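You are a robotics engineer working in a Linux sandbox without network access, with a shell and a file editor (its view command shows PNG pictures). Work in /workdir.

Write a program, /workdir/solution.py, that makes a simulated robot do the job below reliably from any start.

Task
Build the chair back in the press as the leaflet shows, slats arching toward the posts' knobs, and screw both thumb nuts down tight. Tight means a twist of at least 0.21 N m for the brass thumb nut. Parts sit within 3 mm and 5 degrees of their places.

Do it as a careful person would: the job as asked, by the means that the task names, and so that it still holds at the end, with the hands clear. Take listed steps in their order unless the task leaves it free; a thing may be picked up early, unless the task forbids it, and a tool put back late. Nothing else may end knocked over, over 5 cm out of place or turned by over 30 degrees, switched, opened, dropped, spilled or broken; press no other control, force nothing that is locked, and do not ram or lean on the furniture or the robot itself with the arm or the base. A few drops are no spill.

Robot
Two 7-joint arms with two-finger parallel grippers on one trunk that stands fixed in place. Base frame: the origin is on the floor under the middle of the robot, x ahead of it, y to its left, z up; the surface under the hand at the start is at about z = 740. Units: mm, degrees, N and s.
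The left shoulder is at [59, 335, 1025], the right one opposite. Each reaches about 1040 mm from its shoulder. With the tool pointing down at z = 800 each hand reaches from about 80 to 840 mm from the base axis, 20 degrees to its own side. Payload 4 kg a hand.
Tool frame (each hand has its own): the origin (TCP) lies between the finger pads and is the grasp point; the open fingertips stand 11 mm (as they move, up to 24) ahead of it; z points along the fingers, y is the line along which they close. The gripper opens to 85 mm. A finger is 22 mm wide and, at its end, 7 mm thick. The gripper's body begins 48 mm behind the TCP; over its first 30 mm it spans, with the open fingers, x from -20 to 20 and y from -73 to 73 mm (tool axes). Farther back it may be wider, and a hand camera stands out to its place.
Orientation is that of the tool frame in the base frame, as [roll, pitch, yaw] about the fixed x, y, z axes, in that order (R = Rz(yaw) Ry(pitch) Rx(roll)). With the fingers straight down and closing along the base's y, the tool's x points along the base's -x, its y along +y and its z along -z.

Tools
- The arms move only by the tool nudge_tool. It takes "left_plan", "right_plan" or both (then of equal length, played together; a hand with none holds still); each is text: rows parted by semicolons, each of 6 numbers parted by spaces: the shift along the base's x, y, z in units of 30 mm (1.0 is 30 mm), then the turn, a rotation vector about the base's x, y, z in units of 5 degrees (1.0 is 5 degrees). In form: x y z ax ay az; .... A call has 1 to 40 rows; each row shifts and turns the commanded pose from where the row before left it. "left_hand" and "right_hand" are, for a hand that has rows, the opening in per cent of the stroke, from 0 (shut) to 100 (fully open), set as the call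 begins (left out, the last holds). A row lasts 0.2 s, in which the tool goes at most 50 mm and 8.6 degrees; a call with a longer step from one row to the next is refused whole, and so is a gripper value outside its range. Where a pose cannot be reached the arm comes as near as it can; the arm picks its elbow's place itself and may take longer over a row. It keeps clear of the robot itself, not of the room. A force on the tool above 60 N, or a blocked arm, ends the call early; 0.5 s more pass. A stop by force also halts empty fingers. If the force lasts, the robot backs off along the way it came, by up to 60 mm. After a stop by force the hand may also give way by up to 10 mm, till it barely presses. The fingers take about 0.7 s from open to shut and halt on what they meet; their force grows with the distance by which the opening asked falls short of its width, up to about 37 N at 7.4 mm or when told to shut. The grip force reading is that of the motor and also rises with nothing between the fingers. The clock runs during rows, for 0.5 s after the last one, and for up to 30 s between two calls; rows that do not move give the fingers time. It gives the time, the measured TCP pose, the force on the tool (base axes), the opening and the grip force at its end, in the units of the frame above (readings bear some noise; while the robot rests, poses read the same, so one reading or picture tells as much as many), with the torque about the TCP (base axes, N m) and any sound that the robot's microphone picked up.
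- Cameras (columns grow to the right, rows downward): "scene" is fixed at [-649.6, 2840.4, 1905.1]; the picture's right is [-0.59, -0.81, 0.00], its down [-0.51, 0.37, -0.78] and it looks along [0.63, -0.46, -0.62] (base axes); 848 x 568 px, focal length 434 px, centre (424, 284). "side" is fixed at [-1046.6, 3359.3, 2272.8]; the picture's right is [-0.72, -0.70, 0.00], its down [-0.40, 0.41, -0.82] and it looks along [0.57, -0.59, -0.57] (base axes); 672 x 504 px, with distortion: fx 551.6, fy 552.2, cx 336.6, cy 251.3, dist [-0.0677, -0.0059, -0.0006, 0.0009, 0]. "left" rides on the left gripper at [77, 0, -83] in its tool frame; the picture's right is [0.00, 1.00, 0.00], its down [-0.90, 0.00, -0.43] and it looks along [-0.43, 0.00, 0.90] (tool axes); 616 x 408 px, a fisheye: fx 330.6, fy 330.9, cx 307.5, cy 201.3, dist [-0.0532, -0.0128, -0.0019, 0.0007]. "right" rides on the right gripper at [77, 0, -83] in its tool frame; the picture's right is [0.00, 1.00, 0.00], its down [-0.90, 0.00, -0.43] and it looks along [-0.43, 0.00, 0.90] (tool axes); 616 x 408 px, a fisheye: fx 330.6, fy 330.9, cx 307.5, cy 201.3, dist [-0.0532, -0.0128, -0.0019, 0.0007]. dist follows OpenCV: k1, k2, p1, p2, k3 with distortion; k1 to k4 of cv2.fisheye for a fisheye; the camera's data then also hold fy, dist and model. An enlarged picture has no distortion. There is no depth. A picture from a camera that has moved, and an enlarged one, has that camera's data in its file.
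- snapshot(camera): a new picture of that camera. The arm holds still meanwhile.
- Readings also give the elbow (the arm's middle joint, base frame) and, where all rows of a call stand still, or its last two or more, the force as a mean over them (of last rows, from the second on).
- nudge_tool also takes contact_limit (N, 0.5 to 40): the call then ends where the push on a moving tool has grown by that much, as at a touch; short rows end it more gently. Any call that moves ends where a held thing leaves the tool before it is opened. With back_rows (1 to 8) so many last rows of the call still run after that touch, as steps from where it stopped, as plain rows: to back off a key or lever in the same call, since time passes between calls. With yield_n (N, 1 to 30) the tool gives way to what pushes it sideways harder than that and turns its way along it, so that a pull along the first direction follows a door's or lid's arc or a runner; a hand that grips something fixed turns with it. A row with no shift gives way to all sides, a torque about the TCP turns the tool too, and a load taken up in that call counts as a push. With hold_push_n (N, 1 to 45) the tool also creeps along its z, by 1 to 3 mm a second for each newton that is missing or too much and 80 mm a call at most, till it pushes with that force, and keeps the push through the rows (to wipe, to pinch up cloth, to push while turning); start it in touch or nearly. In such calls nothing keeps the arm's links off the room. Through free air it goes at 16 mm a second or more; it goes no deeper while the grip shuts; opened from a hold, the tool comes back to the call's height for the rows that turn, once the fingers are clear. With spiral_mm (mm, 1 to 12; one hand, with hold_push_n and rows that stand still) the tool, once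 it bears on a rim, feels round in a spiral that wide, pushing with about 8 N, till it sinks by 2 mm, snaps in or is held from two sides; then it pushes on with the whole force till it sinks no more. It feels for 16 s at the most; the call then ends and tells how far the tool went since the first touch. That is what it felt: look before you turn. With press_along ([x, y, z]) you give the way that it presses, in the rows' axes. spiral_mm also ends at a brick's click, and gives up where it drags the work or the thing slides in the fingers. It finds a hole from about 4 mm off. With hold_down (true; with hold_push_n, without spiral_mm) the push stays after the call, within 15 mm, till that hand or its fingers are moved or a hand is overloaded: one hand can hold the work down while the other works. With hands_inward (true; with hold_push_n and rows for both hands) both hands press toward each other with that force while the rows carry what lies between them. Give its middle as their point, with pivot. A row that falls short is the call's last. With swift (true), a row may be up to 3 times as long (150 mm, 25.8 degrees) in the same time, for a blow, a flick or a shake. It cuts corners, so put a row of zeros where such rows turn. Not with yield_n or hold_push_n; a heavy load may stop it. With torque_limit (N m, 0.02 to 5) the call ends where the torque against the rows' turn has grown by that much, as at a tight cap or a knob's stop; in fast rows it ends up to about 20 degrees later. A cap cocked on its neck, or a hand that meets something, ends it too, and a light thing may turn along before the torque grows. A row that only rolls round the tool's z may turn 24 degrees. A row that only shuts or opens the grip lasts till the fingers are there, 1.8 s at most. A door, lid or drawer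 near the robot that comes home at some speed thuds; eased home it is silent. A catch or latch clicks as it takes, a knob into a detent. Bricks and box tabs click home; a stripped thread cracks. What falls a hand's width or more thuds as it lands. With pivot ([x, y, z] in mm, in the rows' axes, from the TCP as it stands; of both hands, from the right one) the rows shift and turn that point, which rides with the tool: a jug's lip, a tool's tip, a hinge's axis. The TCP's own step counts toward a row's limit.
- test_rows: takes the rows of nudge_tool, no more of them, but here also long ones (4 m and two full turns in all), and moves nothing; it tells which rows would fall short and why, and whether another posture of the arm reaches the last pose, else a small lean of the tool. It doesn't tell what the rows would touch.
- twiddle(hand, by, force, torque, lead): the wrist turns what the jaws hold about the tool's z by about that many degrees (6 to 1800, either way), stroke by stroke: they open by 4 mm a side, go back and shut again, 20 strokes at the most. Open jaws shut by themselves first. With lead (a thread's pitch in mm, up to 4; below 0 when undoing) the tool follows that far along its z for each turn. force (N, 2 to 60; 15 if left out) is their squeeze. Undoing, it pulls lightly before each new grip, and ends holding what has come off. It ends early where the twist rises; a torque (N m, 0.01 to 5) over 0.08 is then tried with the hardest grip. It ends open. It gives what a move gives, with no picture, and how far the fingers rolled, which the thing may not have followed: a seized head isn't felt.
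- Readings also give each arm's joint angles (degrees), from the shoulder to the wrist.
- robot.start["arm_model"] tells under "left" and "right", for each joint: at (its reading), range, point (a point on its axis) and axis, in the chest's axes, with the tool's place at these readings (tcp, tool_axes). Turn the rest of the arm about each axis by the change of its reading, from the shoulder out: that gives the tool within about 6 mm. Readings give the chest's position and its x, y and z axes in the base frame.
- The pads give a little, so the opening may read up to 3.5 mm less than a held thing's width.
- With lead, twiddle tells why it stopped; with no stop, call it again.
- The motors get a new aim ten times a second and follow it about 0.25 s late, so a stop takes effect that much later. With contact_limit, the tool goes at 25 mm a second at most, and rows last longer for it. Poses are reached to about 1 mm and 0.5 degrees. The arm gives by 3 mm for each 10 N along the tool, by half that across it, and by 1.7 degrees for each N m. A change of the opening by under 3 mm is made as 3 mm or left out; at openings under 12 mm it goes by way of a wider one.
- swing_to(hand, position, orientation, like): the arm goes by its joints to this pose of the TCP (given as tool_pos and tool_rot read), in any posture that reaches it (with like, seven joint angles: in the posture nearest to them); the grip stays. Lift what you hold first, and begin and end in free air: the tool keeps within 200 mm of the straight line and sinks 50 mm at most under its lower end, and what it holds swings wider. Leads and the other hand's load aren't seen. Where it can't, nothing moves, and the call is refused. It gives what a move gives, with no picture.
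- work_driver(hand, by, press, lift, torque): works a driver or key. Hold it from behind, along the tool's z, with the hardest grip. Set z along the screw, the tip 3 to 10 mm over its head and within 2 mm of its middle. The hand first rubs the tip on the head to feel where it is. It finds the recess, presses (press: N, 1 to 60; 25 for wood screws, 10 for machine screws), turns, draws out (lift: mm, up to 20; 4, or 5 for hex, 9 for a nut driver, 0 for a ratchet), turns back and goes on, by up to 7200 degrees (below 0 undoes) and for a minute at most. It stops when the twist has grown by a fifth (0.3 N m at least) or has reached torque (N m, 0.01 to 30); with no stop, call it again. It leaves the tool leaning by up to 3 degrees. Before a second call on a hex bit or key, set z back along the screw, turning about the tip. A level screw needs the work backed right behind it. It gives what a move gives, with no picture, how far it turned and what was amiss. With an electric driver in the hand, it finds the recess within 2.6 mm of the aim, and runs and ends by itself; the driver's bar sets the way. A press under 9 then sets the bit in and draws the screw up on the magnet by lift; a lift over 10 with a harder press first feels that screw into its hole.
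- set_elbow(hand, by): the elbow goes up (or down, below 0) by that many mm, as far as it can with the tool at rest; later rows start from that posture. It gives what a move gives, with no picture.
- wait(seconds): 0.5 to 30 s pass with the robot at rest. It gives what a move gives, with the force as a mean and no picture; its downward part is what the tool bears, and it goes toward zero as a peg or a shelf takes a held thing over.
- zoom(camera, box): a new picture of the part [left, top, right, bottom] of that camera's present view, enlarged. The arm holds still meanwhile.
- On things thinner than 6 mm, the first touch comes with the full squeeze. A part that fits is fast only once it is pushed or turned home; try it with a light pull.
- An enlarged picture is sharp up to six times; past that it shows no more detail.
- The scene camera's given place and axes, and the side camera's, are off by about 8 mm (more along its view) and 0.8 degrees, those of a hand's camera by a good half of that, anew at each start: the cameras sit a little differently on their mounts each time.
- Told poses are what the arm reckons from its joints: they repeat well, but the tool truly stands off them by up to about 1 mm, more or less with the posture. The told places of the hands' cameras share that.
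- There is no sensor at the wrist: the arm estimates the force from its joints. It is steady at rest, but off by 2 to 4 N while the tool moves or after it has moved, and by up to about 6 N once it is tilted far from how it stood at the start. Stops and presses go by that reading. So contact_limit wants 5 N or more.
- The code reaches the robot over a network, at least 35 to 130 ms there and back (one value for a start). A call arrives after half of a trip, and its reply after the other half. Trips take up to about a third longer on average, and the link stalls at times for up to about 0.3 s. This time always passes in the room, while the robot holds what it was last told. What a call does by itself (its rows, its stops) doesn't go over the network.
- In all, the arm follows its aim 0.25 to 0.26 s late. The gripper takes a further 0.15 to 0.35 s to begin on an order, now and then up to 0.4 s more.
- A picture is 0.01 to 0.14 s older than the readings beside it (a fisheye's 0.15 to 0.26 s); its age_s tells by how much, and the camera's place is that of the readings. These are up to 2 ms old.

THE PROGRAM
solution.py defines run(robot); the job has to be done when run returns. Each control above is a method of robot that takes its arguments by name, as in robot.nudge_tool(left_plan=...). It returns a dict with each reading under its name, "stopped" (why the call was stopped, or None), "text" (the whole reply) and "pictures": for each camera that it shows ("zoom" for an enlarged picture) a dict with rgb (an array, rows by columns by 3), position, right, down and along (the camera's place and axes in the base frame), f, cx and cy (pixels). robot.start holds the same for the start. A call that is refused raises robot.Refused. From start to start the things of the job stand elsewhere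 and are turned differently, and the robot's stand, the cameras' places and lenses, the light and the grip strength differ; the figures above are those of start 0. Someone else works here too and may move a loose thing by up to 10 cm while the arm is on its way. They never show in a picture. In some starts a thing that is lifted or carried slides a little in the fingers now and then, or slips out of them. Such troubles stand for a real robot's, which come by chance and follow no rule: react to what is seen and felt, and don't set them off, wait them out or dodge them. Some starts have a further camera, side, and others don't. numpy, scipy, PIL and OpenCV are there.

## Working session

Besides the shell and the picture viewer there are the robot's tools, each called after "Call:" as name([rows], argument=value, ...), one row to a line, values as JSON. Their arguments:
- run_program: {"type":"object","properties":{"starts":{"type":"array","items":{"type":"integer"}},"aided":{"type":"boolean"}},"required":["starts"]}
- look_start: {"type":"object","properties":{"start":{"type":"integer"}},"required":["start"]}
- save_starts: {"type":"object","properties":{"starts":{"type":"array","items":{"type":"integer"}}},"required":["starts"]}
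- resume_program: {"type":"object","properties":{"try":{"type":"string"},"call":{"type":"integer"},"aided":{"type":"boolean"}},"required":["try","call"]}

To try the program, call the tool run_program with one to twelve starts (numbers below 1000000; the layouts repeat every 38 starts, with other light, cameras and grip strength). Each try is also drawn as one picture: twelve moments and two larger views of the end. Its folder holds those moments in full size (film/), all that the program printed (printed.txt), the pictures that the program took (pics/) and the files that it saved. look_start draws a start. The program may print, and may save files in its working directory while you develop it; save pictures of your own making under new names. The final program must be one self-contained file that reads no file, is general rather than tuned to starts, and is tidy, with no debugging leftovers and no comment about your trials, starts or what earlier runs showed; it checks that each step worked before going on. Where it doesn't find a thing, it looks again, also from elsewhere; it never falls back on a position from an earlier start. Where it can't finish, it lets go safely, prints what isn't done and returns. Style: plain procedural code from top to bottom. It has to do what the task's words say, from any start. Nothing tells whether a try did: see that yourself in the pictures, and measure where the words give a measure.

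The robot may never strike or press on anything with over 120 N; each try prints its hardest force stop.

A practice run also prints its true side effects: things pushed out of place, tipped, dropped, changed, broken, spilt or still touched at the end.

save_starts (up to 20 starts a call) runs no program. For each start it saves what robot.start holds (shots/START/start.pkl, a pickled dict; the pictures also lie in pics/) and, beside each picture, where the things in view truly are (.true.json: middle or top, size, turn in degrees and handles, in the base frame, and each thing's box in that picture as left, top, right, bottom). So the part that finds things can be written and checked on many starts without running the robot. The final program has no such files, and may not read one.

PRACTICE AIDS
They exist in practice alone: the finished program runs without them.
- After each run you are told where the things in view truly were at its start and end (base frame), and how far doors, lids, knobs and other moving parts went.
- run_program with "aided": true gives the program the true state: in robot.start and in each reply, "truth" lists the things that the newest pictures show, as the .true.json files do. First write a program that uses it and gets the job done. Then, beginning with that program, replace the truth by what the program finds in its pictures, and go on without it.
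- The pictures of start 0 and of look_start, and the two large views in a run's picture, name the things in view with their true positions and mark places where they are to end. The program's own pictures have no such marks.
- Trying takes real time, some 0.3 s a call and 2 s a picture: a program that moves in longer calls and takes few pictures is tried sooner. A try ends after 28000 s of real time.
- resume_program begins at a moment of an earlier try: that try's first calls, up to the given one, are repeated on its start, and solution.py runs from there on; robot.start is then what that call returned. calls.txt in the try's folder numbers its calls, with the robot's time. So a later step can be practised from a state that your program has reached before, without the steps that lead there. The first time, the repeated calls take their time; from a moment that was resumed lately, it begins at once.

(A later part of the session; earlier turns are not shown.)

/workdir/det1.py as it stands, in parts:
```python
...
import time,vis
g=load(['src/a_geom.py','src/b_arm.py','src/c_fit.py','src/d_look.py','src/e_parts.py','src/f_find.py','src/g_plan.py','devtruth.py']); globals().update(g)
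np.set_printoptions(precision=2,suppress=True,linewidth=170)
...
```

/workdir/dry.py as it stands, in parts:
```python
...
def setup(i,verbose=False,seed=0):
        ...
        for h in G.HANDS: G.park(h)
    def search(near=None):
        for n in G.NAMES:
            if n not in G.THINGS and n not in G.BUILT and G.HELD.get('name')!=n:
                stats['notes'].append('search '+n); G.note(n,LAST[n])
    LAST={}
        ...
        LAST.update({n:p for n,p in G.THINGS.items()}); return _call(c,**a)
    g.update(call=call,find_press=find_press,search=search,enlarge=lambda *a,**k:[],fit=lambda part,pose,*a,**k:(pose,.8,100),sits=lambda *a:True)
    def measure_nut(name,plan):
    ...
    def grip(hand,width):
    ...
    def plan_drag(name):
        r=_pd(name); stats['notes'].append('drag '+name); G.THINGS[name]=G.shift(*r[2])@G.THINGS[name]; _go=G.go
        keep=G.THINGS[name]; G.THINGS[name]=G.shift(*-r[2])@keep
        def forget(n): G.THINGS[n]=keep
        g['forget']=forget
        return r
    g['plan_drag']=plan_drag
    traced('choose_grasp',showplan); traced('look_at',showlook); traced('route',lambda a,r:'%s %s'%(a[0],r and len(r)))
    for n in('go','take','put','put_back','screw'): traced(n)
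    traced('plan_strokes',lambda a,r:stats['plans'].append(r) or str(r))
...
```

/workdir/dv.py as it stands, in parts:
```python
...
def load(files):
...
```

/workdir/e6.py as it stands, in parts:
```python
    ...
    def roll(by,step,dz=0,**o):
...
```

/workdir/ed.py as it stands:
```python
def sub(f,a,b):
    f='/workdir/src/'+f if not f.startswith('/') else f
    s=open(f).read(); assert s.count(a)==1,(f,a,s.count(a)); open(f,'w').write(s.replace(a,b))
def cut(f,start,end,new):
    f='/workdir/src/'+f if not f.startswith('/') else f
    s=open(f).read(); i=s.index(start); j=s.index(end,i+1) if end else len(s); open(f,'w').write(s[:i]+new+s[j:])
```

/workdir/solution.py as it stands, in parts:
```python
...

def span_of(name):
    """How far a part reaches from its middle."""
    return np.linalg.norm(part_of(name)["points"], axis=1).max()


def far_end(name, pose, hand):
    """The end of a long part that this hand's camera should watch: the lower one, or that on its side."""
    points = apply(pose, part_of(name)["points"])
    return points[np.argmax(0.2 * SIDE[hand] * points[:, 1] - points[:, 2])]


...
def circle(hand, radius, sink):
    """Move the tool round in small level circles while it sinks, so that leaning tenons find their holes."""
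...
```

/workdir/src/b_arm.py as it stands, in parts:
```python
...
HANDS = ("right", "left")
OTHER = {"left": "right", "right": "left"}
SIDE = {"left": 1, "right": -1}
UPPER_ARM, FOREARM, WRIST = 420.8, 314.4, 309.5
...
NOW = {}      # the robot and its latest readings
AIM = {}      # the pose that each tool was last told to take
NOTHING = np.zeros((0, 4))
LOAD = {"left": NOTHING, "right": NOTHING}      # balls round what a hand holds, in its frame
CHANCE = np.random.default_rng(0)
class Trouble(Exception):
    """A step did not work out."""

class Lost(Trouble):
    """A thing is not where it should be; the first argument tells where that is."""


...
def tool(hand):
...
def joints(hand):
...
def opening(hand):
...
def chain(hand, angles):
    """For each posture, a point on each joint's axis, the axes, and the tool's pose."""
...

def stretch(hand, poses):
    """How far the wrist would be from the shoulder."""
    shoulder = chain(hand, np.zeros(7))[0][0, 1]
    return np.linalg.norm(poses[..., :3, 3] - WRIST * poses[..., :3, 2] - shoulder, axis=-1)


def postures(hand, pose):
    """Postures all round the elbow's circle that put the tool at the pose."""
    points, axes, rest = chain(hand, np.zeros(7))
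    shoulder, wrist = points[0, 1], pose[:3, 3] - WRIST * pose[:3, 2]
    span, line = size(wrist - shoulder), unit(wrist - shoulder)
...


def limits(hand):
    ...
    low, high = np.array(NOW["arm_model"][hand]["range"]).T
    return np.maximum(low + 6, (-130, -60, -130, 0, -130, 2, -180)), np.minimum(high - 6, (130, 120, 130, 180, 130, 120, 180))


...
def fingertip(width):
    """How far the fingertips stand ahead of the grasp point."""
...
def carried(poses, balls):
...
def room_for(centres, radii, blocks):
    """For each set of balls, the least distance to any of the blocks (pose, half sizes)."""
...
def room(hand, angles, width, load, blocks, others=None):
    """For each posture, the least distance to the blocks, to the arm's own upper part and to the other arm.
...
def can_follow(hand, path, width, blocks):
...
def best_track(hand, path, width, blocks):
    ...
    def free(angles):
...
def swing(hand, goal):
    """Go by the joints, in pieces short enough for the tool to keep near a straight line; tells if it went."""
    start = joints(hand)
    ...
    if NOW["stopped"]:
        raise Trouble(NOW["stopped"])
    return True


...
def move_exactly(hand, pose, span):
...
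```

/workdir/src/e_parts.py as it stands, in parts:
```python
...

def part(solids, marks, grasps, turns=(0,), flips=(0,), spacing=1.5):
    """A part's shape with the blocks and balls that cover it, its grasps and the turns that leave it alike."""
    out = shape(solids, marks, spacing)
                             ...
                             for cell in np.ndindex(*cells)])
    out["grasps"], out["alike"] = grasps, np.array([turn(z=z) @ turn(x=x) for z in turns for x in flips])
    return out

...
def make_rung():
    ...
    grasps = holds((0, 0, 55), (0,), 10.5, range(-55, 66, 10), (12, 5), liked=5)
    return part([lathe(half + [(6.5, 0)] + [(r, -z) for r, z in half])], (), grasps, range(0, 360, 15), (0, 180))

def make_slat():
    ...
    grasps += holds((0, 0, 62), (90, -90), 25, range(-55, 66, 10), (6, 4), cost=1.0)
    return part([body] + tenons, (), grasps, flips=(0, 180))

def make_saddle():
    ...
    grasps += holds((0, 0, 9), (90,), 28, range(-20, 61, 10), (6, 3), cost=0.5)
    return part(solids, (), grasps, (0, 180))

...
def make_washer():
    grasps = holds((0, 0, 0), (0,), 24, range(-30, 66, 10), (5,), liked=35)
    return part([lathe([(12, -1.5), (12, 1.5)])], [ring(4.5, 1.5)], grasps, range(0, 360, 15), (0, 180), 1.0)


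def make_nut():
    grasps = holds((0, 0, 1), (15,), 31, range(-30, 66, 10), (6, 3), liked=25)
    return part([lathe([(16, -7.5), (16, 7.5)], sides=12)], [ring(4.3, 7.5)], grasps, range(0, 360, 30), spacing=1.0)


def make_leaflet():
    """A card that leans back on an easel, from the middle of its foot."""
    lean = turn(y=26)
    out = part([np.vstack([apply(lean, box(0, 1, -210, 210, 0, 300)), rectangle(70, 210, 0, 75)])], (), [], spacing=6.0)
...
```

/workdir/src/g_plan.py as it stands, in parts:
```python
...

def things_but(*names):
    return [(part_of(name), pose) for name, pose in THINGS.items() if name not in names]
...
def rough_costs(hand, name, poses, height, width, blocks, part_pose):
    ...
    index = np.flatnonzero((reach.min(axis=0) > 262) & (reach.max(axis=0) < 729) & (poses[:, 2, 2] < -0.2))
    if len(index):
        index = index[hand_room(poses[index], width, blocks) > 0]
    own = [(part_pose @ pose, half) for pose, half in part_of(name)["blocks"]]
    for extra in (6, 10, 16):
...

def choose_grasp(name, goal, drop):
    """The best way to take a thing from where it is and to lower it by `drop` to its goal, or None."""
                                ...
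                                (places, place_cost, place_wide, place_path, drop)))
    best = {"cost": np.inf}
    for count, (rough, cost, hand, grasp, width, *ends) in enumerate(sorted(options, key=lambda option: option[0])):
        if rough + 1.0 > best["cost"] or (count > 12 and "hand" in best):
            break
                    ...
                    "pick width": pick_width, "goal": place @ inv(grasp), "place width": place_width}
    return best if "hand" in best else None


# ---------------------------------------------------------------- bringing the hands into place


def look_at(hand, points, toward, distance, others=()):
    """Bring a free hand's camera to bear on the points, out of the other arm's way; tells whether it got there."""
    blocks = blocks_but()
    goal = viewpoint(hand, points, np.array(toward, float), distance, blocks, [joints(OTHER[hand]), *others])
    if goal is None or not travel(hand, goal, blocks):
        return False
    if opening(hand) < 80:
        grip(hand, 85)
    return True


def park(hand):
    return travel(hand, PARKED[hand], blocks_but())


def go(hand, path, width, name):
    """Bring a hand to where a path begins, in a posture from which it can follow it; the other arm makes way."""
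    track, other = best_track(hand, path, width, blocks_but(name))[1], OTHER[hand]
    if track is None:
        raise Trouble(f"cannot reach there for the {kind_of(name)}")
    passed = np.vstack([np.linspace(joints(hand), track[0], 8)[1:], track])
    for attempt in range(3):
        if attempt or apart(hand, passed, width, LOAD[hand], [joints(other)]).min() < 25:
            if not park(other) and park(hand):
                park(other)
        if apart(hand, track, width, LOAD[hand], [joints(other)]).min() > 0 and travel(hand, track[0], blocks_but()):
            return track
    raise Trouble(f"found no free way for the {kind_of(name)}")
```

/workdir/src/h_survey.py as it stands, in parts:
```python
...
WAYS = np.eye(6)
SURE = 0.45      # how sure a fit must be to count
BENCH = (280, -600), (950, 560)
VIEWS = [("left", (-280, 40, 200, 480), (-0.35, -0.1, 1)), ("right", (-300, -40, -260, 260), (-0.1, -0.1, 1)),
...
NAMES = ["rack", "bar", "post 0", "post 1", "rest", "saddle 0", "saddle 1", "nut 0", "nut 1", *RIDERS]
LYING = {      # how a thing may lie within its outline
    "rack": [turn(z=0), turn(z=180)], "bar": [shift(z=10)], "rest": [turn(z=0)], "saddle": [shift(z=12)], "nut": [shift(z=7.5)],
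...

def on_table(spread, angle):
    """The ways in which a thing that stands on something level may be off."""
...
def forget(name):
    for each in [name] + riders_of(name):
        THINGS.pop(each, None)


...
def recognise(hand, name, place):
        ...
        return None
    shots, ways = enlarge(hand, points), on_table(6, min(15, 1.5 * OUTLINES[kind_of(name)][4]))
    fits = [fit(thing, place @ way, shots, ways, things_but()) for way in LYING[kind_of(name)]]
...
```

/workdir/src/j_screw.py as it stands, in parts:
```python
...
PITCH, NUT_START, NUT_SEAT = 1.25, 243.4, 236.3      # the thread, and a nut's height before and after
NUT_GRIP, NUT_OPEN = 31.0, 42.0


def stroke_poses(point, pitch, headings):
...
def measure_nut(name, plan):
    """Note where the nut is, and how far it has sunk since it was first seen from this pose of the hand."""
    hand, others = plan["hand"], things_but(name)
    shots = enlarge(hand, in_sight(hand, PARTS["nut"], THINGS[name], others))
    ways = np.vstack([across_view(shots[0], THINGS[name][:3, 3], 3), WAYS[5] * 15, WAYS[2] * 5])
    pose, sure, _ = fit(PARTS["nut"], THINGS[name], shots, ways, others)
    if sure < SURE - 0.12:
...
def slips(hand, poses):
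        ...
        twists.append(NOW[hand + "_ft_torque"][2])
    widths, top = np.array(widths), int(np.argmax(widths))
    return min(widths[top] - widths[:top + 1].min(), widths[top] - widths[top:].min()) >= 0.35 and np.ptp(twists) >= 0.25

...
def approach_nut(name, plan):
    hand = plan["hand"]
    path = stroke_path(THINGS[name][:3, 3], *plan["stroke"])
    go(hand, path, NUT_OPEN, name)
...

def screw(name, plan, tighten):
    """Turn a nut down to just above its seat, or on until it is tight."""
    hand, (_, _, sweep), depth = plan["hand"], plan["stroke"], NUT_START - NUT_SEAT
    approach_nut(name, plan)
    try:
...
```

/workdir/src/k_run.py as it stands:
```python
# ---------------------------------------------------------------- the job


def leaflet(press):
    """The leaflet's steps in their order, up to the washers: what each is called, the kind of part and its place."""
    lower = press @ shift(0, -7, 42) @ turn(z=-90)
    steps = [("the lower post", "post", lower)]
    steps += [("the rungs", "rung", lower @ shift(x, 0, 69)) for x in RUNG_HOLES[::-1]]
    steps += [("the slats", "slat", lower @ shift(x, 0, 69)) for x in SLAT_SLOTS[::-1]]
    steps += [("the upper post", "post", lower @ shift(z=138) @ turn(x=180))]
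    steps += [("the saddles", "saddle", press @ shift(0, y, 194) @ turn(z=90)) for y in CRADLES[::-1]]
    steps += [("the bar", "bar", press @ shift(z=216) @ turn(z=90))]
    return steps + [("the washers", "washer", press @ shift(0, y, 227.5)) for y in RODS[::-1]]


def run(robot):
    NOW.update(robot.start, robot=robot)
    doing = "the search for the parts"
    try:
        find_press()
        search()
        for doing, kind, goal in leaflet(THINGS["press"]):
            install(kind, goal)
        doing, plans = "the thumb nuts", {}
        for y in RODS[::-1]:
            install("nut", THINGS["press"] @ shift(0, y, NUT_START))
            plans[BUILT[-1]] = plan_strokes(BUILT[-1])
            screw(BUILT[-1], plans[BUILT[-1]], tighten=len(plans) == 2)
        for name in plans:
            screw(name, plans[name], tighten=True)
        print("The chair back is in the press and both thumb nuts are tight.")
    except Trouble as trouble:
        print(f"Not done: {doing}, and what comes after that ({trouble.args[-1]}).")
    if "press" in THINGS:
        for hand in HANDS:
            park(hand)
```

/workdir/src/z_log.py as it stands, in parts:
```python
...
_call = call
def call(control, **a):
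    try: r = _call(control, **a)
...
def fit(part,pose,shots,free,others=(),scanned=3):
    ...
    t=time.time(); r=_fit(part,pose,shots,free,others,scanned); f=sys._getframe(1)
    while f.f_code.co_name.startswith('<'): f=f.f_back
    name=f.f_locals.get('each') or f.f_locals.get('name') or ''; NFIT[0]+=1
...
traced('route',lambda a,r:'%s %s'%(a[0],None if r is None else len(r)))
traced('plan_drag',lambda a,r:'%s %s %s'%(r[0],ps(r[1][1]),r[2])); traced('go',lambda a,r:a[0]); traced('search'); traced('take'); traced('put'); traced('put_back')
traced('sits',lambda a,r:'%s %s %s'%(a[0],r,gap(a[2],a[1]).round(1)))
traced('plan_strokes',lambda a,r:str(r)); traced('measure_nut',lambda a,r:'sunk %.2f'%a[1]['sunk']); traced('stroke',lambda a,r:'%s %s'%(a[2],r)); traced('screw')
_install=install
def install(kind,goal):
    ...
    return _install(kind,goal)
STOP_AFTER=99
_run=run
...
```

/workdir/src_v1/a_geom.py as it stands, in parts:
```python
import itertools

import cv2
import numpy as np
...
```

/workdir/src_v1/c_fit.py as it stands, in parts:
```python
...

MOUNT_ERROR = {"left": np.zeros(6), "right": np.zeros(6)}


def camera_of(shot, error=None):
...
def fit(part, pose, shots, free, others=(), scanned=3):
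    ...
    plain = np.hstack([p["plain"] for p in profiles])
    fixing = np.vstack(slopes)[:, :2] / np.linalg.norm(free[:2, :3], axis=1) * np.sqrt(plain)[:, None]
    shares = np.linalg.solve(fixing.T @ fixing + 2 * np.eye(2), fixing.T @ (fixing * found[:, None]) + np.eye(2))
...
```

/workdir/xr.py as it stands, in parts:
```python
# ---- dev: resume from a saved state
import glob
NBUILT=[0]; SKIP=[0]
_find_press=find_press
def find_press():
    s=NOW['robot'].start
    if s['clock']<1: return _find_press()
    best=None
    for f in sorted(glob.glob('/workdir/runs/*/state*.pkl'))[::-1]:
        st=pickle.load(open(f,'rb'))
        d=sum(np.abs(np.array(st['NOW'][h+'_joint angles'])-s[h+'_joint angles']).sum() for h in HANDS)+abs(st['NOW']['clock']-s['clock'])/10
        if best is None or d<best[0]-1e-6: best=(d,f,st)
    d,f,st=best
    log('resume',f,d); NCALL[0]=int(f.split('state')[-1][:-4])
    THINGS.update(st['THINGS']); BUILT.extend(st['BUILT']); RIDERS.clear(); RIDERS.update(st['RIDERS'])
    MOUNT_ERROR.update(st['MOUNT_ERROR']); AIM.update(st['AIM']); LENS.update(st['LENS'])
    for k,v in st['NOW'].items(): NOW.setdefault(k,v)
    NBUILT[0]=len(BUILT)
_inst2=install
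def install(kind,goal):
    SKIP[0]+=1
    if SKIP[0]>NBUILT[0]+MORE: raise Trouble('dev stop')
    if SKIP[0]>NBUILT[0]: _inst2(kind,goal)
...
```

View /workdir/v/a.png

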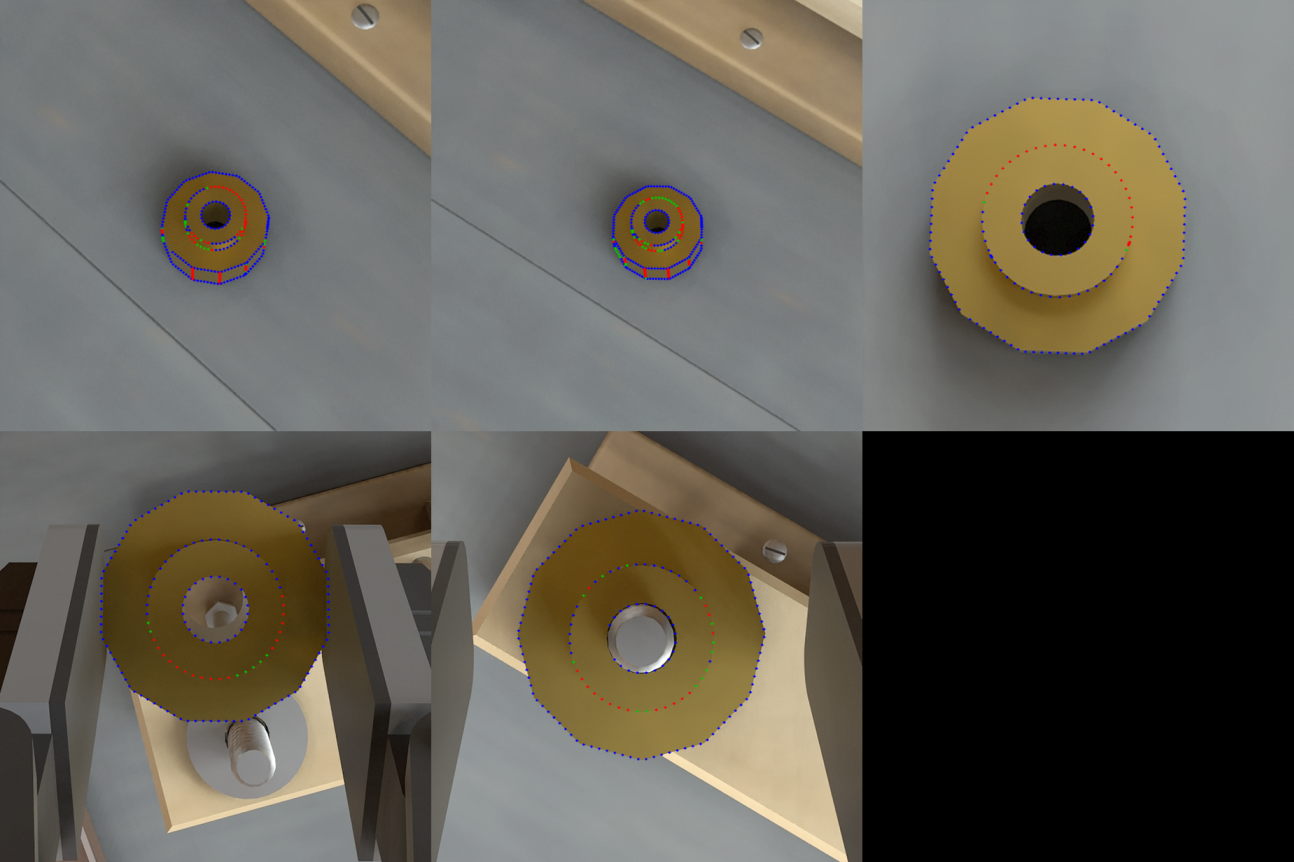

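```bash
cd /workdir && cp -r src src_bak1 && python3 - <<'EOF'
from ed import *
# ---- geometry / arm
sub('a_geom.py','import itertools\n','import itertools\nfrom collections import namedtuple\n')
sub('b_arm.py','''    return np.maximum(low + 6, (-130, -60, -130, 0, -130, 2, -180)), np.minimum(high - 6, (130, 120, 130, 180, 130, 120, 180))''',
'''    return (np.maximum(low + 6, (-130, -32, -130, 0, -130, 2, -180)),
            np.minimum(high - 6, (130, 120, 130, 180, 130, 120, 180)))''')
sub('b_arm.py','''        raise Trouble(NOW["stopped"])
    return True''','''        raise Trouble(NOW["stopped"])
    return np.abs(joints(hand) - goal).max() < 12''')
sub('b_arm.py','keep near a straight line; tells if it went."""','keep near a straight line; tells if it got there."""')
cut('b_arm.py','def stretch(','def postures(','''def shoulder_of(hand):
    return np.array(NOW["arm_model"][hand]["point"][1]) @ NOW["chest axes"] + NOW["chest position"]


def stretch(hand, poses):
    """How far the wrist would be from the shoulder."""
    return np.linalg.norm(poses[..., :3, 3] - WRIST * poses[..., :3, 2] - shoulder_of(hand), axis=-1)


''')
sub('b_arm.py','''    points, axes, rest = chain(hand, np.zeros(7))
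    shoulder, wrist = points[0, 1], pose''','''    _, axes, rest = chain(hand, np.zeros(7))
    shoulder, wrist = shoulder_of(hand), pose''')
# ---- parts
sub('e_parts.py','''def part(solids, marks, grasps, turns=(0,), flips=(0,), spacing=1.5):
    """A part's shape with the blocks and balls that cover it, its grasps and the turns that leave it alike."""''',
'''def odd_holds(point, headings, width, depths):
    """Grasps from all round the line along which the fingers close, for a part that lies otherwise than it should."""
    return [(aim(point, heading, pitch) @ shift(x=x, z=depth - fingertip(width)), width,
             2 + abs(x) / 8 + (depths[0] - depth) / 6)
            for heading in headings for pitch in range(0, 360, 10) for x in (-8, -4, 0, 4, 8) for depth in depths]


def part(solids, marks, grasps, turns=(0,), flips=(0,), spacing=1.5, odd=()):
    """A part's shape with the blocks and balls that cover it, its grasps and the turns that leave it alike."""''')
sub('e_parts.py','''    out["grasps"], out["alike"] = grasps, np.array([turn(z=z) @ turn(x=x) for z in turns for x in flips])
    return out''','''    return dict(out, grasps=grasps, odd=odd, alike=np.array([turn(z=z) @ turn(x=x) for z in turns for x in flips]))''')
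sub('e_parts.py','''(), grasps, range(0, 360, 15), (0, 180))''','''(), grasps, range(0, 360, 15), (0, 180),
                odd=odd_holds((0, 0, 50), (0,), 10.5, (9, 4)))''')
sub('e_parts.py','''    return part([body] + tenons, (), grasps, flips=(0, 180))''','''    odd = odd_holds((0, 0, 60), (90, -90), 25, (5, 1.5)) + odd_holds((0, 0, 54), (0, 180), 6, (9,))
    return part([body] + tenons, (), grasps, flips=(0, 180), odd=odd)''')
sub('e_parts.py','''    return part(solids, (), grasps, (0, 180))''','''    odd = odd_holds((0, 0, 1), (0,), 50, (9, 5)) + odd_holds((0, 0, 6), (90,), 28, (8, 4))
    return part(solids, (), grasps, (0, 180), odd=odd)''')
sub('e_parts.py','''    return part([lathe([(12, -1.5), (12, 1.5)])], [ring(4.5, 1.5)], grasps, range(0, 360, 15), (0, 180), 1.0)''',
'''    return part([lathe([(12, -1.5), (12, 1.5)])], [ring(4.5, 1.5), ring(4.5, -1.5)[::-1]], grasps, range(0, 360, 15), (0, 180),
                1.0, odd_holds((0, 0, 0), (0,), 24, (2, 0, -1)))''')
cut('e_parts.py','def make_nut','def make_leaflet','''def make_nut():
    solids = [lathe([(16, -2.5), (16, 7.5)], sides=12), lathe([(9, -7.5), (9, -2.5)])]
    grasps = holds((0, 0, 1), (15,), 31, range(-30, 66, 10), (6, 3), liked=25)
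    return part(solids, [ring(4.3, 7.5), ring(4.3, -7.5)[::-1]], grasps, range(0, 360, 30), spacing=1.0,
                odd=odd_holds((0, 0, 2.5), (15,), 31, (6, 3)))


''')
EOF
python3 - <<'EOF'
import pickle,numpy as np
s=pickle.load(open('/workdir/shots/0/start.pkl','rb')); m=s['arm_model']['left']
print(m['point'],m['axis'],m['at'],m['range'])
EOF
cat devtruth.py | head -40; grep -n "spot(\|rim_maps(" *.py | grep -v solution | head
```

```text
[[60.0, 330.0, -128.4], [58.9, 335.3, 0.0], [102.5, 351.2, 205.3], [144.3, 355.4, 411.5], [322.9, 248.8, 426.1], [415.2, 197.3, 433.0], [415.1, 197.1, 265.5]] [[0.0, 0.0, -1.0], [-0.2108, 0.9775, 0.0], [0.2136, 0.0461, 0.9758], [0.4891, 0.8596, -0.1477], [0.8721, -0.485, 0.0651], [0.486, 0.8739, -0.0002], [-0.0003, -0.0001, -1.0]] [-12.17, 12.62, -42.51, 76.85, 8.5, 93.75, 151.02] [[-175.0, 175.0], [-126.0, 126.0], [-175.0, 175.0], [2.0, 145.0], [-175.0, 175.0], [-117.0, 117.0], [-175.0, 175.0]]
def load_truth(things):
    cnt={}
    kinds={'ash chair post':'post','short oak rung':'rung','arched cherry slat':'slat','walnut saddle block':'saddle','press bar':'bar','steel washer':'washer','brass thumb nut':'nut'}
    out={}
    for t in things:
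        k=kinds.get(t['name'])
        if not k: continue
        T=shift(*t['centre'])@turn(z=t['yaw'])
        if k=='post':
            n='post upper' if t['tilt']>90 else 'post lower'
            if t['tilt']>90: T=T@turn(x=180)
        else:
            n='%s %d'%(k,cnt.get(k,0)); cnt[k]=cnt.get(k,0)+1
        if k=='slat': T=T@shift(x=-6.3)
        if k=='nut': T[2,3]=747.5
        if k=='washer': T[2,3]=756.5
        out[n]=T
    s=[out[n] for n in out if n.startswith('slat')]
    if len(s)==3:
        T=s[0].copy(); T[:3,3]=np.mean([a[:3,3] for a in s],0); T[2,3]=740; out['rack']=T@shift(x=-32.7)
    w=[out[n] for n in out if n.startswith('washer')]
    if len(w)==2:
        T=w[0].copy(); T[:3,3]=(w[0][:3,3]+w[1][:3,3])/2; T[2,3]=740; out['rest']=T
    return out
def goals_of():
    P=THINGS['press']; LOW=P@shift(0,-7,42)@turn(z=-90)
    g={'post lower':LOW}
    for k in range(3): g['rung %d'%k]=LOW@shift(RUNG_HOLES[k],0,69)
    for k in range(3): g['slat %d'%k]=LOW@shift(SLAT_SLOTS[k],0,69)
    g['post upper']=LOW@shift(z=138)@turn(x=180)
    for k in range(2): g['saddle %d'%k]=P@shift(0,CRADLES[k],194)@turn(z=90)
    g['bar 0']=P@shift(z=216)@turn(z=90)
    for k in range(2): g['washer %d'%k]=P@shift(0,RODS[k],227.5+8)
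    for k in range(2): g['nut %d'%k]=P@shift(0,RODS[k],248+7.5)
    return g
cal1.py:13:    c=spot('press',W,(280,-600),(950,560),[],2); THINGS.clear(); THINGS['press']=c[0][1]
det1.py:10:    t=time.time(); c=spot('press',shots,(280,-600),(950,560),[],3); P=c[0][1]
det1.py:15:        c=spot(kind,shots,P[:2,3]-(400,500),P[:2,3]+(130,560),known,len(tr)+1)
lf3.py:7:    t=time.time(); sc,p=G.spot('leaflet',shots,(px+50,py-480),(px+260,py+160),[(G.PARTS['press'],P)],1)[0]; L[i]=p
s1.py:12:    c=spot('press',shots,(280,-600),(950,560),[],2); P=c[0][1]
```

```bash
cd /workdir && cat > src/f_find.py <<'EOF'
# ---------------------------------------------------------------- spotting things on the table

CELL = 2.5
PALE, RUDDY = np.float32([1.6, 0, -1]), np.float32([3, -2.4, -0.6])      # mixes of tones in which things stand out
Outline = namedtuple("Outline", "line rims mix step sweep", defaults=(180,))


def closed(corners):
    return np.vstack([corners, corners[:1]])[:, :2]


OUTLINES = {      # the line round a lying thing, the heights of its lower and upper rim, the step and sweep of its yaw
    "press": Outline(closed(rectangle(39.5, 269.5, 0)), (0, 19.6), RUDDY, 1.0),
    "leaflet": Outline(np.array([[0, 210], [0, 70], [0, -70], [0, -210]]), (0, 0), np.float32([0.3, 0.3, 0.3]), 1.0),
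    "rack": Outline(closed(rectangle(62.5, 80, 0)), (0, 22), RUDDY, 4.0),
    "rest": Outline(closed(rectangle(60, 30, 0)), (0, 3), PALE, 5.0),
    "bar": Outline(closed(rectangle(260, 15, 0)), (0, 20), PALE, 1.0),
    "post": Outline(closed(rectangle(190, 14, 0)), (4, 24), PALE, 1.25),
    "saddle": Outline(closed(rectangle(14, 25, 0)), (4, 24), RUDDY, 10.0),
    "nut": Outline(closed(ring(15.8, 0)), (2, 14), PALE, 180.0),
    "washer": Outline(closed(ring(12, 0)), (0, 3), PALE, 180.0),
    "rung": Outline(closed(np.array([(69, -4.8), (69, 4.8), (0, 6.4), (-69, 4.8), (-69, -4.8), (0, -6.4)])),
                    (6, 6), PALE, 2.5),
    "slat": Outline(closed(np.array([(69, -12.5), (69, 12.5), (53, 12.5), (27, 21.5), (0, 25), (-27, 21.5),
                                     (-53, 12.5), (-69, 12.5), (-69, -12.5)])), (0, 6), RUDDY, 2.5, 360)}


def cells_behind(shot, grid, points):
    """Where on a level grid (column, row) the points seem to lie in a picture."""
    eye = camera_of(shot)[:3, 3]
    cast = eye + (points - eye) * (eye[2] - grid[0, 0, 2]) / np.maximum(eye[2] - points[:, 2:], 5)
    return np.clip((cast - grid[0, 0])[:, 1::-1] / CELL, -20000, 20000).round().astype(np.int32)


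def covered(shot, grid, solids, spots):
    """Which cells of a level grid lie behind any of the solids (point sets), or next to any of the spots."""
    mask = np.zeros(grid.shape[:2], np.uint8)
    for points in solids:
        if points[:, 2].min() < camera_of(shot)[2, 3] - 5:
            cv2.fillConvexPoly(mask, cv2.convexHull(cells_behind(shot, grid, points)), 1)
    for column, row in cells_behind(shot, grid, spots).tolist():
        cv2.circle(mask, (column, row), 1, 1, -1)
    return mask > 0


def rim_maps(kind, shots, low, high, known, fallen):
    """For 24 directions, how much each place looks like the rim of a thing whose side faces that way.

    A fallen part may lie on other things, so it may be lighter or darker than its ground."""
    mix = np.c_[PALE, RUDDY] if fallen else np.c_[OUTLINES[kind].mix, np.zeros(3, np.float32)]
    xs, ys = (np.arange(a, b, CELL) for a, b in zip(low, high))
    level = np.stack(np.meshgrid(xs, ys, [TABLE], indexing="ij"), axis=-1)[:, :, 0]
    total, weight = (np.full((24, len(xs), len(ys)), value, np.float32) for value in (0.03, 0.1))
    solids = [apply(pose, points) for part, pose in known for points in part["solids"]]
    solids = [points for points in solids if not fallen or points[:, 2].max() > TABLE + 32]
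    corners = unit([p for p in itertools.product((-1, 0, 1), repeat=3) if any(p)])
    for shot in shots:
        toward = (camera_of(shot)[:3, 3] - level).astype(np.float32)
        sharpness = np.minimum(1, 0.9 * shot["f"] ** 2 * toward[..., 2] / np.linalg.norm(toward, axis=2) ** 3)
        arms = [ball[:3] + (ball[3] + 2) * corners for ball in shot["arms"]]
        edges = np.vstack([np.zeros((0, 3))] + [apply(pose, part["points"][visible_edges(part, pose, shot, ())[0]])
                                                for part, pose in known if fallen])
        views = []
        for grid in (level + (0, 0, z) for z in OUTLINES[kind].rims):
            pixels = project(shot, grid).astype(np.float32)
            view = cv2.remap(shot["tone"] @ mix, pixels[..., 0], pixels[..., 1], cv2.INTER_LINEAR)
            slope = np.stack(np.gradient(cv2.GaussianBlur(view, (0, 0), 0.8), axis=(0, 1)), axis=-1)
            seen = in_picture(shot, grid) & ~covered(shot, grid, solids + arms, edges)
            views.append((slope, (slope ** 2).sum(axis=(2, 3)), sharpness * seen))
        for k, way in enumerate(ring(1, 0)[:, :2].astype(np.float32)):
            facing = toward[..., :2] @ way > 0
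            for (slope, steep, seen), side in zip(views, (facing, ~facing)):
                rise = slope[..., 0] * way[0] + slope[..., 1] * way[1]
                fall = ((rise if fallen else np.minimum(0, rise)) ** 2).sum(axis=2)
                total[k] += seen * side * fall / (3 * steep - 2 * fall + 0.035 ** 2)
                weight[k] += seen * side
    return total / weight


def sides_of(line):
    """Points along an outline with the way that it faces there, gathered by the quarter that they face."""
    sides = {}
    for a, b in zip(line, line[1:]):
        facing, count = np.degrees(np.arctan2(a[0] - b[0], b[1] - a[1])), int(np.clip(size(b - a) / 7, 1, 16))
        sides.setdefault(round(facing / 90) % 4, []).extend(
            (a + (b - a) * (k + 0.5) / count, facing) for k in range(count))
    return list(sides.values())


def spot(kind, shots, low, high, known, count, fallen=False):
    """The likeliest places (score, pose) of a thing of this kind on the table between two corners."""
    outline, maps = OUTLINES[kind], rim_maps(kind, shots, low, high, known, fallen)
    sides, (rows, columns) = sides_of(outline.line), maps.shape[1:]
    pad = int(np.linalg.norm(outline.line, axis=1).max() / CELL) + 2
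    maps = np.pad(maps, ((0, 0), (pad, pad), (pad, pad)), constant_values=0.1)
    best, yaws = np.zeros((2, rows, columns), np.float32)
    for yaw in np.arange(0, outline.sweep, outline.step) - 90:
        spin, score = turn(z=yaw)[:2, :2], 1.0
        for side in sides:
            total = np.zeros((rows, columns), np.float32)
            for point, facing in side:
                row, column = np.round(spin @ point / CELL).astype(int) + pad
                total += maps[round((facing + yaw) / 15) % 24, row:row + rows, column:column + columns]
            score = score * (total / len(side) + 0.05) ** (len(side) ** 0.5 / sum(len(s) ** 0.5 for s in sides))
        yaws[score > best], best = yaw, np.maximum(best, score)
    places = []
    for _ in range(count):
        row, column = np.unravel_index(np.argmax(best), best.shape)
        places.append((float(best[row, column]),
                       shift(low[0] + row * CELL, low[1] + column * CELL, TABLE) @ turn(z=yaws[row, column])))
        cv2.circle(best, (int(column), int(row)), 10, 0.0, -1)
    return places
EOF
python3 - <<'EOF'
from ed import *
sub('c_fit.py','np.linalg.norm(free[:2, :3], axis=1) * np.sqrt(plain)[:, None]','np.linalg.norm(free[:2, :3], axis=1).clip(1) * np.sqrt(plain)[:, None]')
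open('/workdir/src/c_fit.py','a').write('''

def fit_near_or_far(part, pose, shots, ways, others):
    """Fit a part that is most likely close to the pose; `ways` gives the ways for a spread (mm)."""
    near, far = (fit(part, pose, shots, ways(spread), others) for spread in (4, 13))
    return far if far[1] > SURE and far[2] > near[2] + 0.1 * abs(near[2]) + 6 else near
''')
sub('c_fit.py','MOUNT_ERROR = {"left": np.zeros(6), "right": np.zeros(6)}\n','MOUNT_ERROR = {"left": np.zeros(6), "right": np.zeros(6)}\nSURE = 0.45      # how sure a fit must be to count\n')
sub('h_survey.py','SURE = 0.45      # how sure a fit must be to count\n','')
cut('b_arm.py','class Lost','def call','')
# ---- planning
sub('g_plan.py','(chain(hand, np.zeros(7))[0][0, 1])' if 0 else 'chain(hand, np.zeros(7))[0][0, 1]','shoulder_of(hand)')
sub('g_plan.py','''    if len(index):
        index = index[hand_room(poses[index], width, blocks) > 0]
''','''    for some in (blocks[:1], blocks):
        if len(index):
            index = index[hand_room(poses[index], width, some) > 0]
''')
cut('g_plan.py','def choose_grasp','    best = {"cost"','''def choose_grasp(name, start, goal, drop, grasps):
    """The best of the grasps for taking a part from a pose and lowering it by `drop` to its goal, or None."""
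    alike, blocks, options = part_of(name)["alike"], blocks_but(name), []
    for hand, (grasp, width, cost) in itertools.product(HANDS, grasps):
        picks, places = start @ alike @ grasp, goal @ alike @ grasp
        if max(picks[:, 2, 2].min(), places[:, 2, 2].min()) < -0.2:
            pick_cost, pick_wide = rough_costs(hand, name, picks, LIFT, width, blocks, start)
            if np.isfinite(pick_cost.min()):
                place_cost, place_wide = rough_costs(hand, name, places, drop, width, blocks, goal)
                options.append((cost + pick_cost.min() + place_cost.min(), cost, hand, grasp, width,
                                (picks, pick_cost, pick_wide, pick_path, LIFT),
                                (places, place_cost, place_wide, place_path, drop)))
''')
sub('g_plan.py','if rough + 1.0 > best["cost"] or','if rough + 1.0 >= best["cost"] or')
sub('g_plan.py','''    return best if "hand" in best else None
''','''    return best if "hand" in best else None


def plan_move(name, start, goal, drop):
    return (choose_grasp(name, start, goal, drop, part_of(name)["grasps"])
            or choose_grasp(name, start, goal, drop, part_of(name)["odd"]))


def upset(name, pose, goal):
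    """By how many degrees a part must be tipped to lie as it does at its goal."""
    return np.degrees(np.arccos(np.clip(((pose @ part_of(name)["alike"])[:, 2, :3] @ goal[2, :3]).max(), -1, 1)))


def stopovers(name, way):
    """Poses in which a part could lie in this way on the table, those with most room round them first."""
    press, balls = THINGS["press"], part_of(name)["balls"]
    poses = np.array([press @ shift(x, y) @ turn(z=yaw) @ way for x in range(-300, -99, 25)
                      for y in range(-330, 331, 30) for yaw in CHANCE.uniform(0, 360, 4)])
    edge, half = block(-900, -365, -900, 900, 0, 900)
    spare = room_for(carried(poses, balls), balls[:, 3], blocks_but(name)[1:] + [(press @ edge, half)])
    order = np.argsort(np.abs(poses[:, 1, 3]) / 10 - spare + CHANCE.normal(0, 4, len(poses)))
    return poses[order[spare[order] > 15][:12]]


def plan_stopover(name, goal, drop):
    """A plan for laying a part down so that it can then be taken to its goal, or at least lies nearer its way up."""
    start, nearer = THINGS[name], None
    for way in sorted(ways_of(name), key=lambda way: upset(name, way, goal)):
        gain = upset(name, start, goal) - upset(name, way, goal)
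        for pose in stopovers(name, way) if gain > -30 else ():
            plan = plan_move(name, start, pose, LIFT)
            if plan and plan_move(name, pose, goal, drop):
                return plan
            if gain > 45:
                nearer = nearer or plan
    return nearer
''')
sub('g_plan.py','''def things_but(''','''def span_of(name):
    """How far a part reaches from its middle."""
    return np.linalg.norm(part_of(name)["points"], axis=1).max()


def ways_of(name):
    return LYING.get(kind_of(name), []) + UPSET[kind_of(name)]


def things_but(''')
open('/workdir/src/e_parts.py','a').write('''LYING = {      # how things are laid out on the table
    "rack": [turn(z=0), turn(z=180)], "rest": [turn(z=0)], "bar": [shift(z=10)], "saddle": [shift(z=12)],
    "nut": [shift(z=7.5)], "post": [turn(z=z) @ shift(17, 0, 14) @ turn(x=180) for z in (0, 180)]}
UPSET = {      # how else parts may come to lie
    "rung": [shift(z=6.5) @ turn(y=90)], "slat": [shift(z=3) @ turn(z=90) @ turn(x=90)], "washer": [shift(z=1.5)],
    "nut": [shift(z=7.5) @ turn(x=180), shift(z=15.5) @ turn(y=90) @ turn(z=15)],
    "saddle": [shift(z=12) @ turn(x=180), shift(z=14) @ turn(y=90), shift(z=14) @ turn(y=-90)],
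    "post": [turn(z=z) @ shift(17, 0, 14) for z in (0, 180)], "bar": []}
''')
# ---- survey
cut('h_survey.py','LYING = {','def on_table','''LAST_SEEN = {}      # name -> the last pose of a thing that went astray
FALLEN = set()      # the kinds of parts that may lie upset, or on other things


''')
sub('h_survey.py','''        THINGS.pop(each, None)
''','''        LAST_SEEN[each] = THINGS.pop(each)


def missing():
    return [name for name in NAMES if name not in THINGS and name not in RIDERS]
''')
sub('h_survey.py','on_table(6, min(15, 1.5 * OUTLINES[kind_of(name)][4]))','on_table(6, min(15, 1.5 * OUTLINES[kind_of(name)].step))')
cut('h_survey.py','def search',None,'''def survey():
    """Find the things that are laid out as usual, from one viewpoint after another, first round where they were."""
    views = [(hand, apply(THINGS["press"], box(*area, 0, 0)), toward, 480) for hand, area, toward in VIEWS] * 3
    for x, y in [LAST_SEEN[name][:2, 3] for name in missing() if name in LAST_SEEN][:1]:
        views.insert(0, (hand_for(y), box(-110, 110, -110, 110, 0, 0) + (x, y, TABLE), (-0.2, 0, 1), 400))
    shots = []
    for count, (hand, points, toward, distance) in enumerate(views):
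        names = [name for name in missing() if kind_of(name) in set(LYING) - FALLEN]
        if not names:
            return
        if count > len(VIEWS):
            toward = toward + CHANCE.normal(0, 0.35, 3) * (1, 1, 0)
            park(OTHER[hand])
        if not look_at(hand, points, toward, distance):
            continue
        shots = shots[-2:] + [snapshot(hand)]
        low, high = points.min(axis=0)[:2] - 200, points.max(axis=0)[:2] + 200
        for kind in dict.fromkeys(kind_of(name) for name in names):
            wanted = [name for name in names if kind_of(name) == kind]
            if kind in ("rest", "saddle", "nut") and count < len(VIEWS) and {"bar", "post 0", "post 1"} & set(missing()):
                break
            for score, place in spot(kind, shots, low, high, things_but(), len(wanted) + 1):
                pose = recognise(hand, wanted[0], place) if wanted and score > 0.4 and vacant(place) else None
                if pose is not None:
                    note(wanted.pop(0), pose)


def look_for(name, pose, shots):
    """A part's pose in the pictures, if it is seen at about the given one; else None."""
    def ways(spread):
        return WAYS * np.array([[4], [4], [spread]] + [[min(8, 200 / span_of(name))]] * 3)

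    pose, sure, _ = fit_near_or_far(part_of(name), pose, shots, ways, things_but(name))
    return pose if sure > SURE else None


def glimpse(hand, name, place):
    """The evidence for a fallen part at a place in a closer picture, its pose for each way to lie, and that picture."""
    thing, poses = part_of(name), [place @ way for way in ways_of(name)]
    shots = enlarge(hand, np.vstack([apply(pose, thing["points"][::7]) for pose in poses]), 12)
    fits = [fit(thing, pose, shots, on_table(6, min(15, 2 * OUTLINES[kind_of(name)].step))) for pose in poses]
    return max(evidence for _, _, evidence in fits), [pose for pose, _, _ in fits], shots


def examine(hand, name, place, poses, shots):
    """Look at a glimpsed part from another side, which tells how high and how tilted it lies; its pose, or None."""
    thing, ray = part_of(name), unit(camera_of(shots[0])[:3, 3] - place[:3, 3])
    points = np.vstack([apply(shift(*rise * ray) @ pose, thing["points"][::15]) for pose in poses for rise in (0, 30)])
    sides = place[:3, :3] @ ring(1, 1, sides=8).T
    for side in sorted(sides.T, key=lambda side: unit(side) @ ray + abs(side @ place[:3, 0]) / 4 + side[0] / 5):
        if look_at(hand, points, side, 280) and unit(camera_of(planned_shot(hand))[:3, 3] - place[:3, 3]) @ ray < 0.87:
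            break
    shots, results = shots + enlarge(hand, points), []
    along = unit(place[:3, 0] - (place[:3, 0] @ ray) * ray)
    axes = np.array([along, np.cross(ray, along), ray])
    shifts, turns = np.c_[axes, np.zeros((3, 3))], np.c_[np.zeros((3, 3)), axes]
    tilt = min(25, 1500 / span_of(name))
    for flat in poses:
        pose = fit(thing, shift(*15 * ray) @ flat, shots, [20 * shifts[2], tilt * turns[1], 25 * turns[0]])[0]
        fine = np.vstack([4 * shifts[:2], tilt / 4 * turns[1:], 2 * shifts[2], 6 * turns[0]])
        pose, sure, evidence = fit(thing, pose, shots, fine, things_but())
        lowest = apply(pose, thing["points"])[:, 2].min()
        lies_flat = pose[2, 3] < flat[2, 3] + 4
        results.append((evidence, sure > SURE and lowest > TABLE - 7, flat if lies_flat else pose))
    _, good, pose = max(results, key=lambda result: result[0])
    return pose if good else None


def hunt(name):
    """Find a part that may have fallen: where it was last seen, then farther and farther round that place."""
    last = LAST_SEEN.get(name, THINGS["press"])
    below = np.r_[last[:2, 3], TABLE]
    middles = apply(THINGS["press"], [(x, y, 0) for x in (-260, -100, 60) for y in range(-380, 521, 225)])
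    middles = sorted(middles, key=lambda middle: size(middle - below))
    for count, middle in enumerate([below] * 3 + middles * 2):
        hand = hand_for(middle[1] + CHANCE.normal(0, 100))
        toward = (-0.2, 0, 1) + CHANCE.normal(0, 0.3 * (count > 0), 3) * (1, 1, 0)
        points = middle + box(-90, 90, -130, 130, 0, 0)
        if count < 3:
            points = np.vstack([points, last[:3, 3]])
        if not (park(OTHER[hand]) and look_at(hand, points, toward, 400)):
            continue
        pose = look_for(name, last, close_up(hand, name, last)) if count < 3 and name in LAST_SEEN else None
        places = [] if pose is not None else spot(kind_of(name), [snapshot(hand)], middle[:2] - (200, 280),
                                                  middle[:2] + (200, 280), things_but(), 4, fallen=True)
        glimpses = [(place, *glimpse(hand, name, place)) for score, place in places if score > 0.4]
        for place, evidence, poses, shots in sorted(glimpses, key=lambda result: -result[1]):
            if pose is None and evidence > 10:
                pose = examine(hand, name, place, poses, shots)
        if pose is not None:
            return note(name, pose)
    raise Trouble(f"did not find a {kind_of(name)}")


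def search():
    """Find all things whose places are not known."""
    survey()
    for name in missing():
        if kind_of(name) not in UPSET:
            raise Trouble(f"did not find the {kind_of(name)} that holds small parts")
        hunt(name)
''')
sub('h_survey.py','def on_table(','''def hand_for(y):
    return "left" if y > 0 else "right"


def close_up(hand, name, pose):
    return enlarge(hand, in_sight(hand, part_of(name), pose, things_but(name)))


def on_table(''')
EOF
cat > src/i_carry.py <<'EOF'
# ---------------------------------------------------------------- taking a part

BUILT = {}      # name -> step, for the parts that are in their places
HELD = {}       # the plan for the part that is in a hand
PEEK = 25.0     # how far above the start of its last descent a part is held while it is measured


def far_end(name, pose, hand):
    """The end of a long part that this hand's camera should watch: the lower one, or that on its side."""
    points = apply(pose, part_of(name)["points"])
    return points[np.argmax(0.2 * SIDE[hand] * points[:, 1] - points[:, 2])]


def watch(hand, point, toward, others):
    return look_at(hand, point + box(-40, 40, -60, 60, -30, 50), np.multiply(toward, (1, SIDE[hand], 1)), 330, others)


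def still_there(name, hands):
    """Measure a loose part's pose anew from close by; tells whether it was found where it was.

    Of two hands, the first one sees an end of the part and the second is about to take it."""
    for hand in hands:
        for each in [RIDERS[name][0], name] if name in RIDERS else [name]:
            thing, others = loaded(each), things_but(each, *riders_of(each))
            if each not in RIDERS:
                shots = enlarge(hand, in_sight(hand, thing, THINGS[each], others))
            spread = 1.5 if each in RIDERS else 6
            ways = on_table(spread, min(15, 50 * spread / span_of(each)))
            pose, sure, _ = fit(thing, THINGS[each], shots, ways, others)
            if sure < SURE - 0.07:
                forget(each)
                RIDERS.pop(each, None)
                return False
            note(each, pose)
    return True


def plan_drag(name):
    """The hand, the tool's pose on a part's top and the shift that bring the part where there is more room."""
    thing, pose, blocks = part_of(name), THINGS[name], blocks_but(name)
    points = apply(pose, thing["points"][::3])
    top, rim = np.r_[pose[:2, 3], points[:, 2].max()], points[points[:, 2] > TABLE + 2.5]
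    shifts, walls = np.vstack([ring(length, 0) for length in (15, 28)]), blocks[1:]
    spare = np.array([room_for(rim + share * shifts[:, None], np.zeros(len(rim)), walls)
                      for share in (0, 0.15, 0.4, 0.7, 1)])
    middle = apply(THINGS["press"], (-190, 0, 0))[:2]
    worth = np.minimum(spare[-1], 45) - np.linalg.norm(top[:2] + shifts[:, :2] - middle, axis=1) / 4
    worth[spare.min(axis=0) < min(spare[0, 0] - 0.3, 3)] = -np.inf
    step, options = shifts[np.argmax(worth)], []
    for hand, heading, pitch in itertools.product(HANDS, range(-180, 180, 15), (0, 10, 20, 30, 40)):
        touch = aim(top, heading, pitch) @ shift(x=10 * (pitch > 0), z=-fingertip(0))
        poses = np.array([shift(*share * step) @ touch for share in (0, 0.5, 1)] + [touch @ shift(z=-BACK_OFF)])
        if np.isfinite(worth.max()) and 270 < stretch(hand, poses).min() and stretch(hand, poses).max() < 725:
            cost = pitch / 10 - min(hand_room(shift(z=8) @ poses, 0, walls).min(), 10) + facing(hand, poses)[0]
            options.append((cost + max(0, -SIDE[hand] * top[1]) / 100, hand, poses[0]))
    for _, hand, touch in sorted(options, key=lambda option: option[0])[:25]:
        path = [touch @ shift(z=-BACK_OFF), shift(z=8) @ touch, shift(*step + 8 * UP) @ touch]
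        if np.isfinite(best_track(hand, path, 0, blocks)[0]):
            return hand, path, step
    raise Trouble(f"found no way to take a {kind_of(name)}")


def drag(name):
    """Draw a part that cannot be gripped where it lies into the open, with the fingertips pressed on its top."""
    hand, path, step = plan_drag(name)
    go(hand, path, 0, name)
    grip(hand, 0)
    move(hand, path[1:2], 80)
    move(hand, [shift(z=-12) @ AIM[hand]], 10, contact_limit=5)
    move(hand, [], rest=3, hold_push_n=8, press_along=[0, 0, -1])
    move(hand, [shift(*step) @ AIM[hand]], 20, hold_push_n=8, press_along=[0, 0, -1])
    AIM[hand] = tool(hand)
    move(hand, [shift(z=15) @ AIM[hand], shift(z=15) @ AIM[hand] @ shift(z=-BACK_OFF)], 100)
    forget(name)


def take(plan):
    """Pick up a part as planned."""
    name, hand = plan["name"], plan["hand"]
    before, hands, thing = THINGS[name], [hand], part_of(name)
    track = go(hand, pick_path(plan["pick"]), plan["pick width"], name)
    if span_of(name) > 100 and watch(OTHER[hand], far_end(name, before, OTHER[hand]), (0, 0.5, 1), track[::2]):
        hands.insert(0, OTHER[hand])
    grip(hand, plan["pick width"])
    if not still_there(name, hands):
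        raise Trouble(f"the {kind_of(name)} is not where it was")
    thin = apply(before, thing["points"])[:, 2].max() < TABLE + 8
    pick = shift(z=-1.5 * thin) @ THINGS[name] @ inv(before) @ plan["pick"]
    move_exactly(hand, pick @ shift(z=-45), 50)
    blocked = move(hand, [AIM[hand] @ shift(z=45)], 25, contact_limit=10) and size(gap(tool(hand), pick)[:3]) > 2.5
    if not blocked:
        grip(hand, 0)
    if blocked or not -4 < opening(hand) - plan["width"] < 2.5:
        grip(hand, plan["pick width"])
        move(hand, [AIM[hand] @ shift(z=-BACK_OFF)], 100)
        for each in set(NAMES) & set(THINGS) - set(BUILT) - set(RIDERS):
            if size(gap(THINGS[each], before)[:3]) < 200:
                forget(each)
        raise Trouble(f"could not get hold of the {kind_of(name)}")
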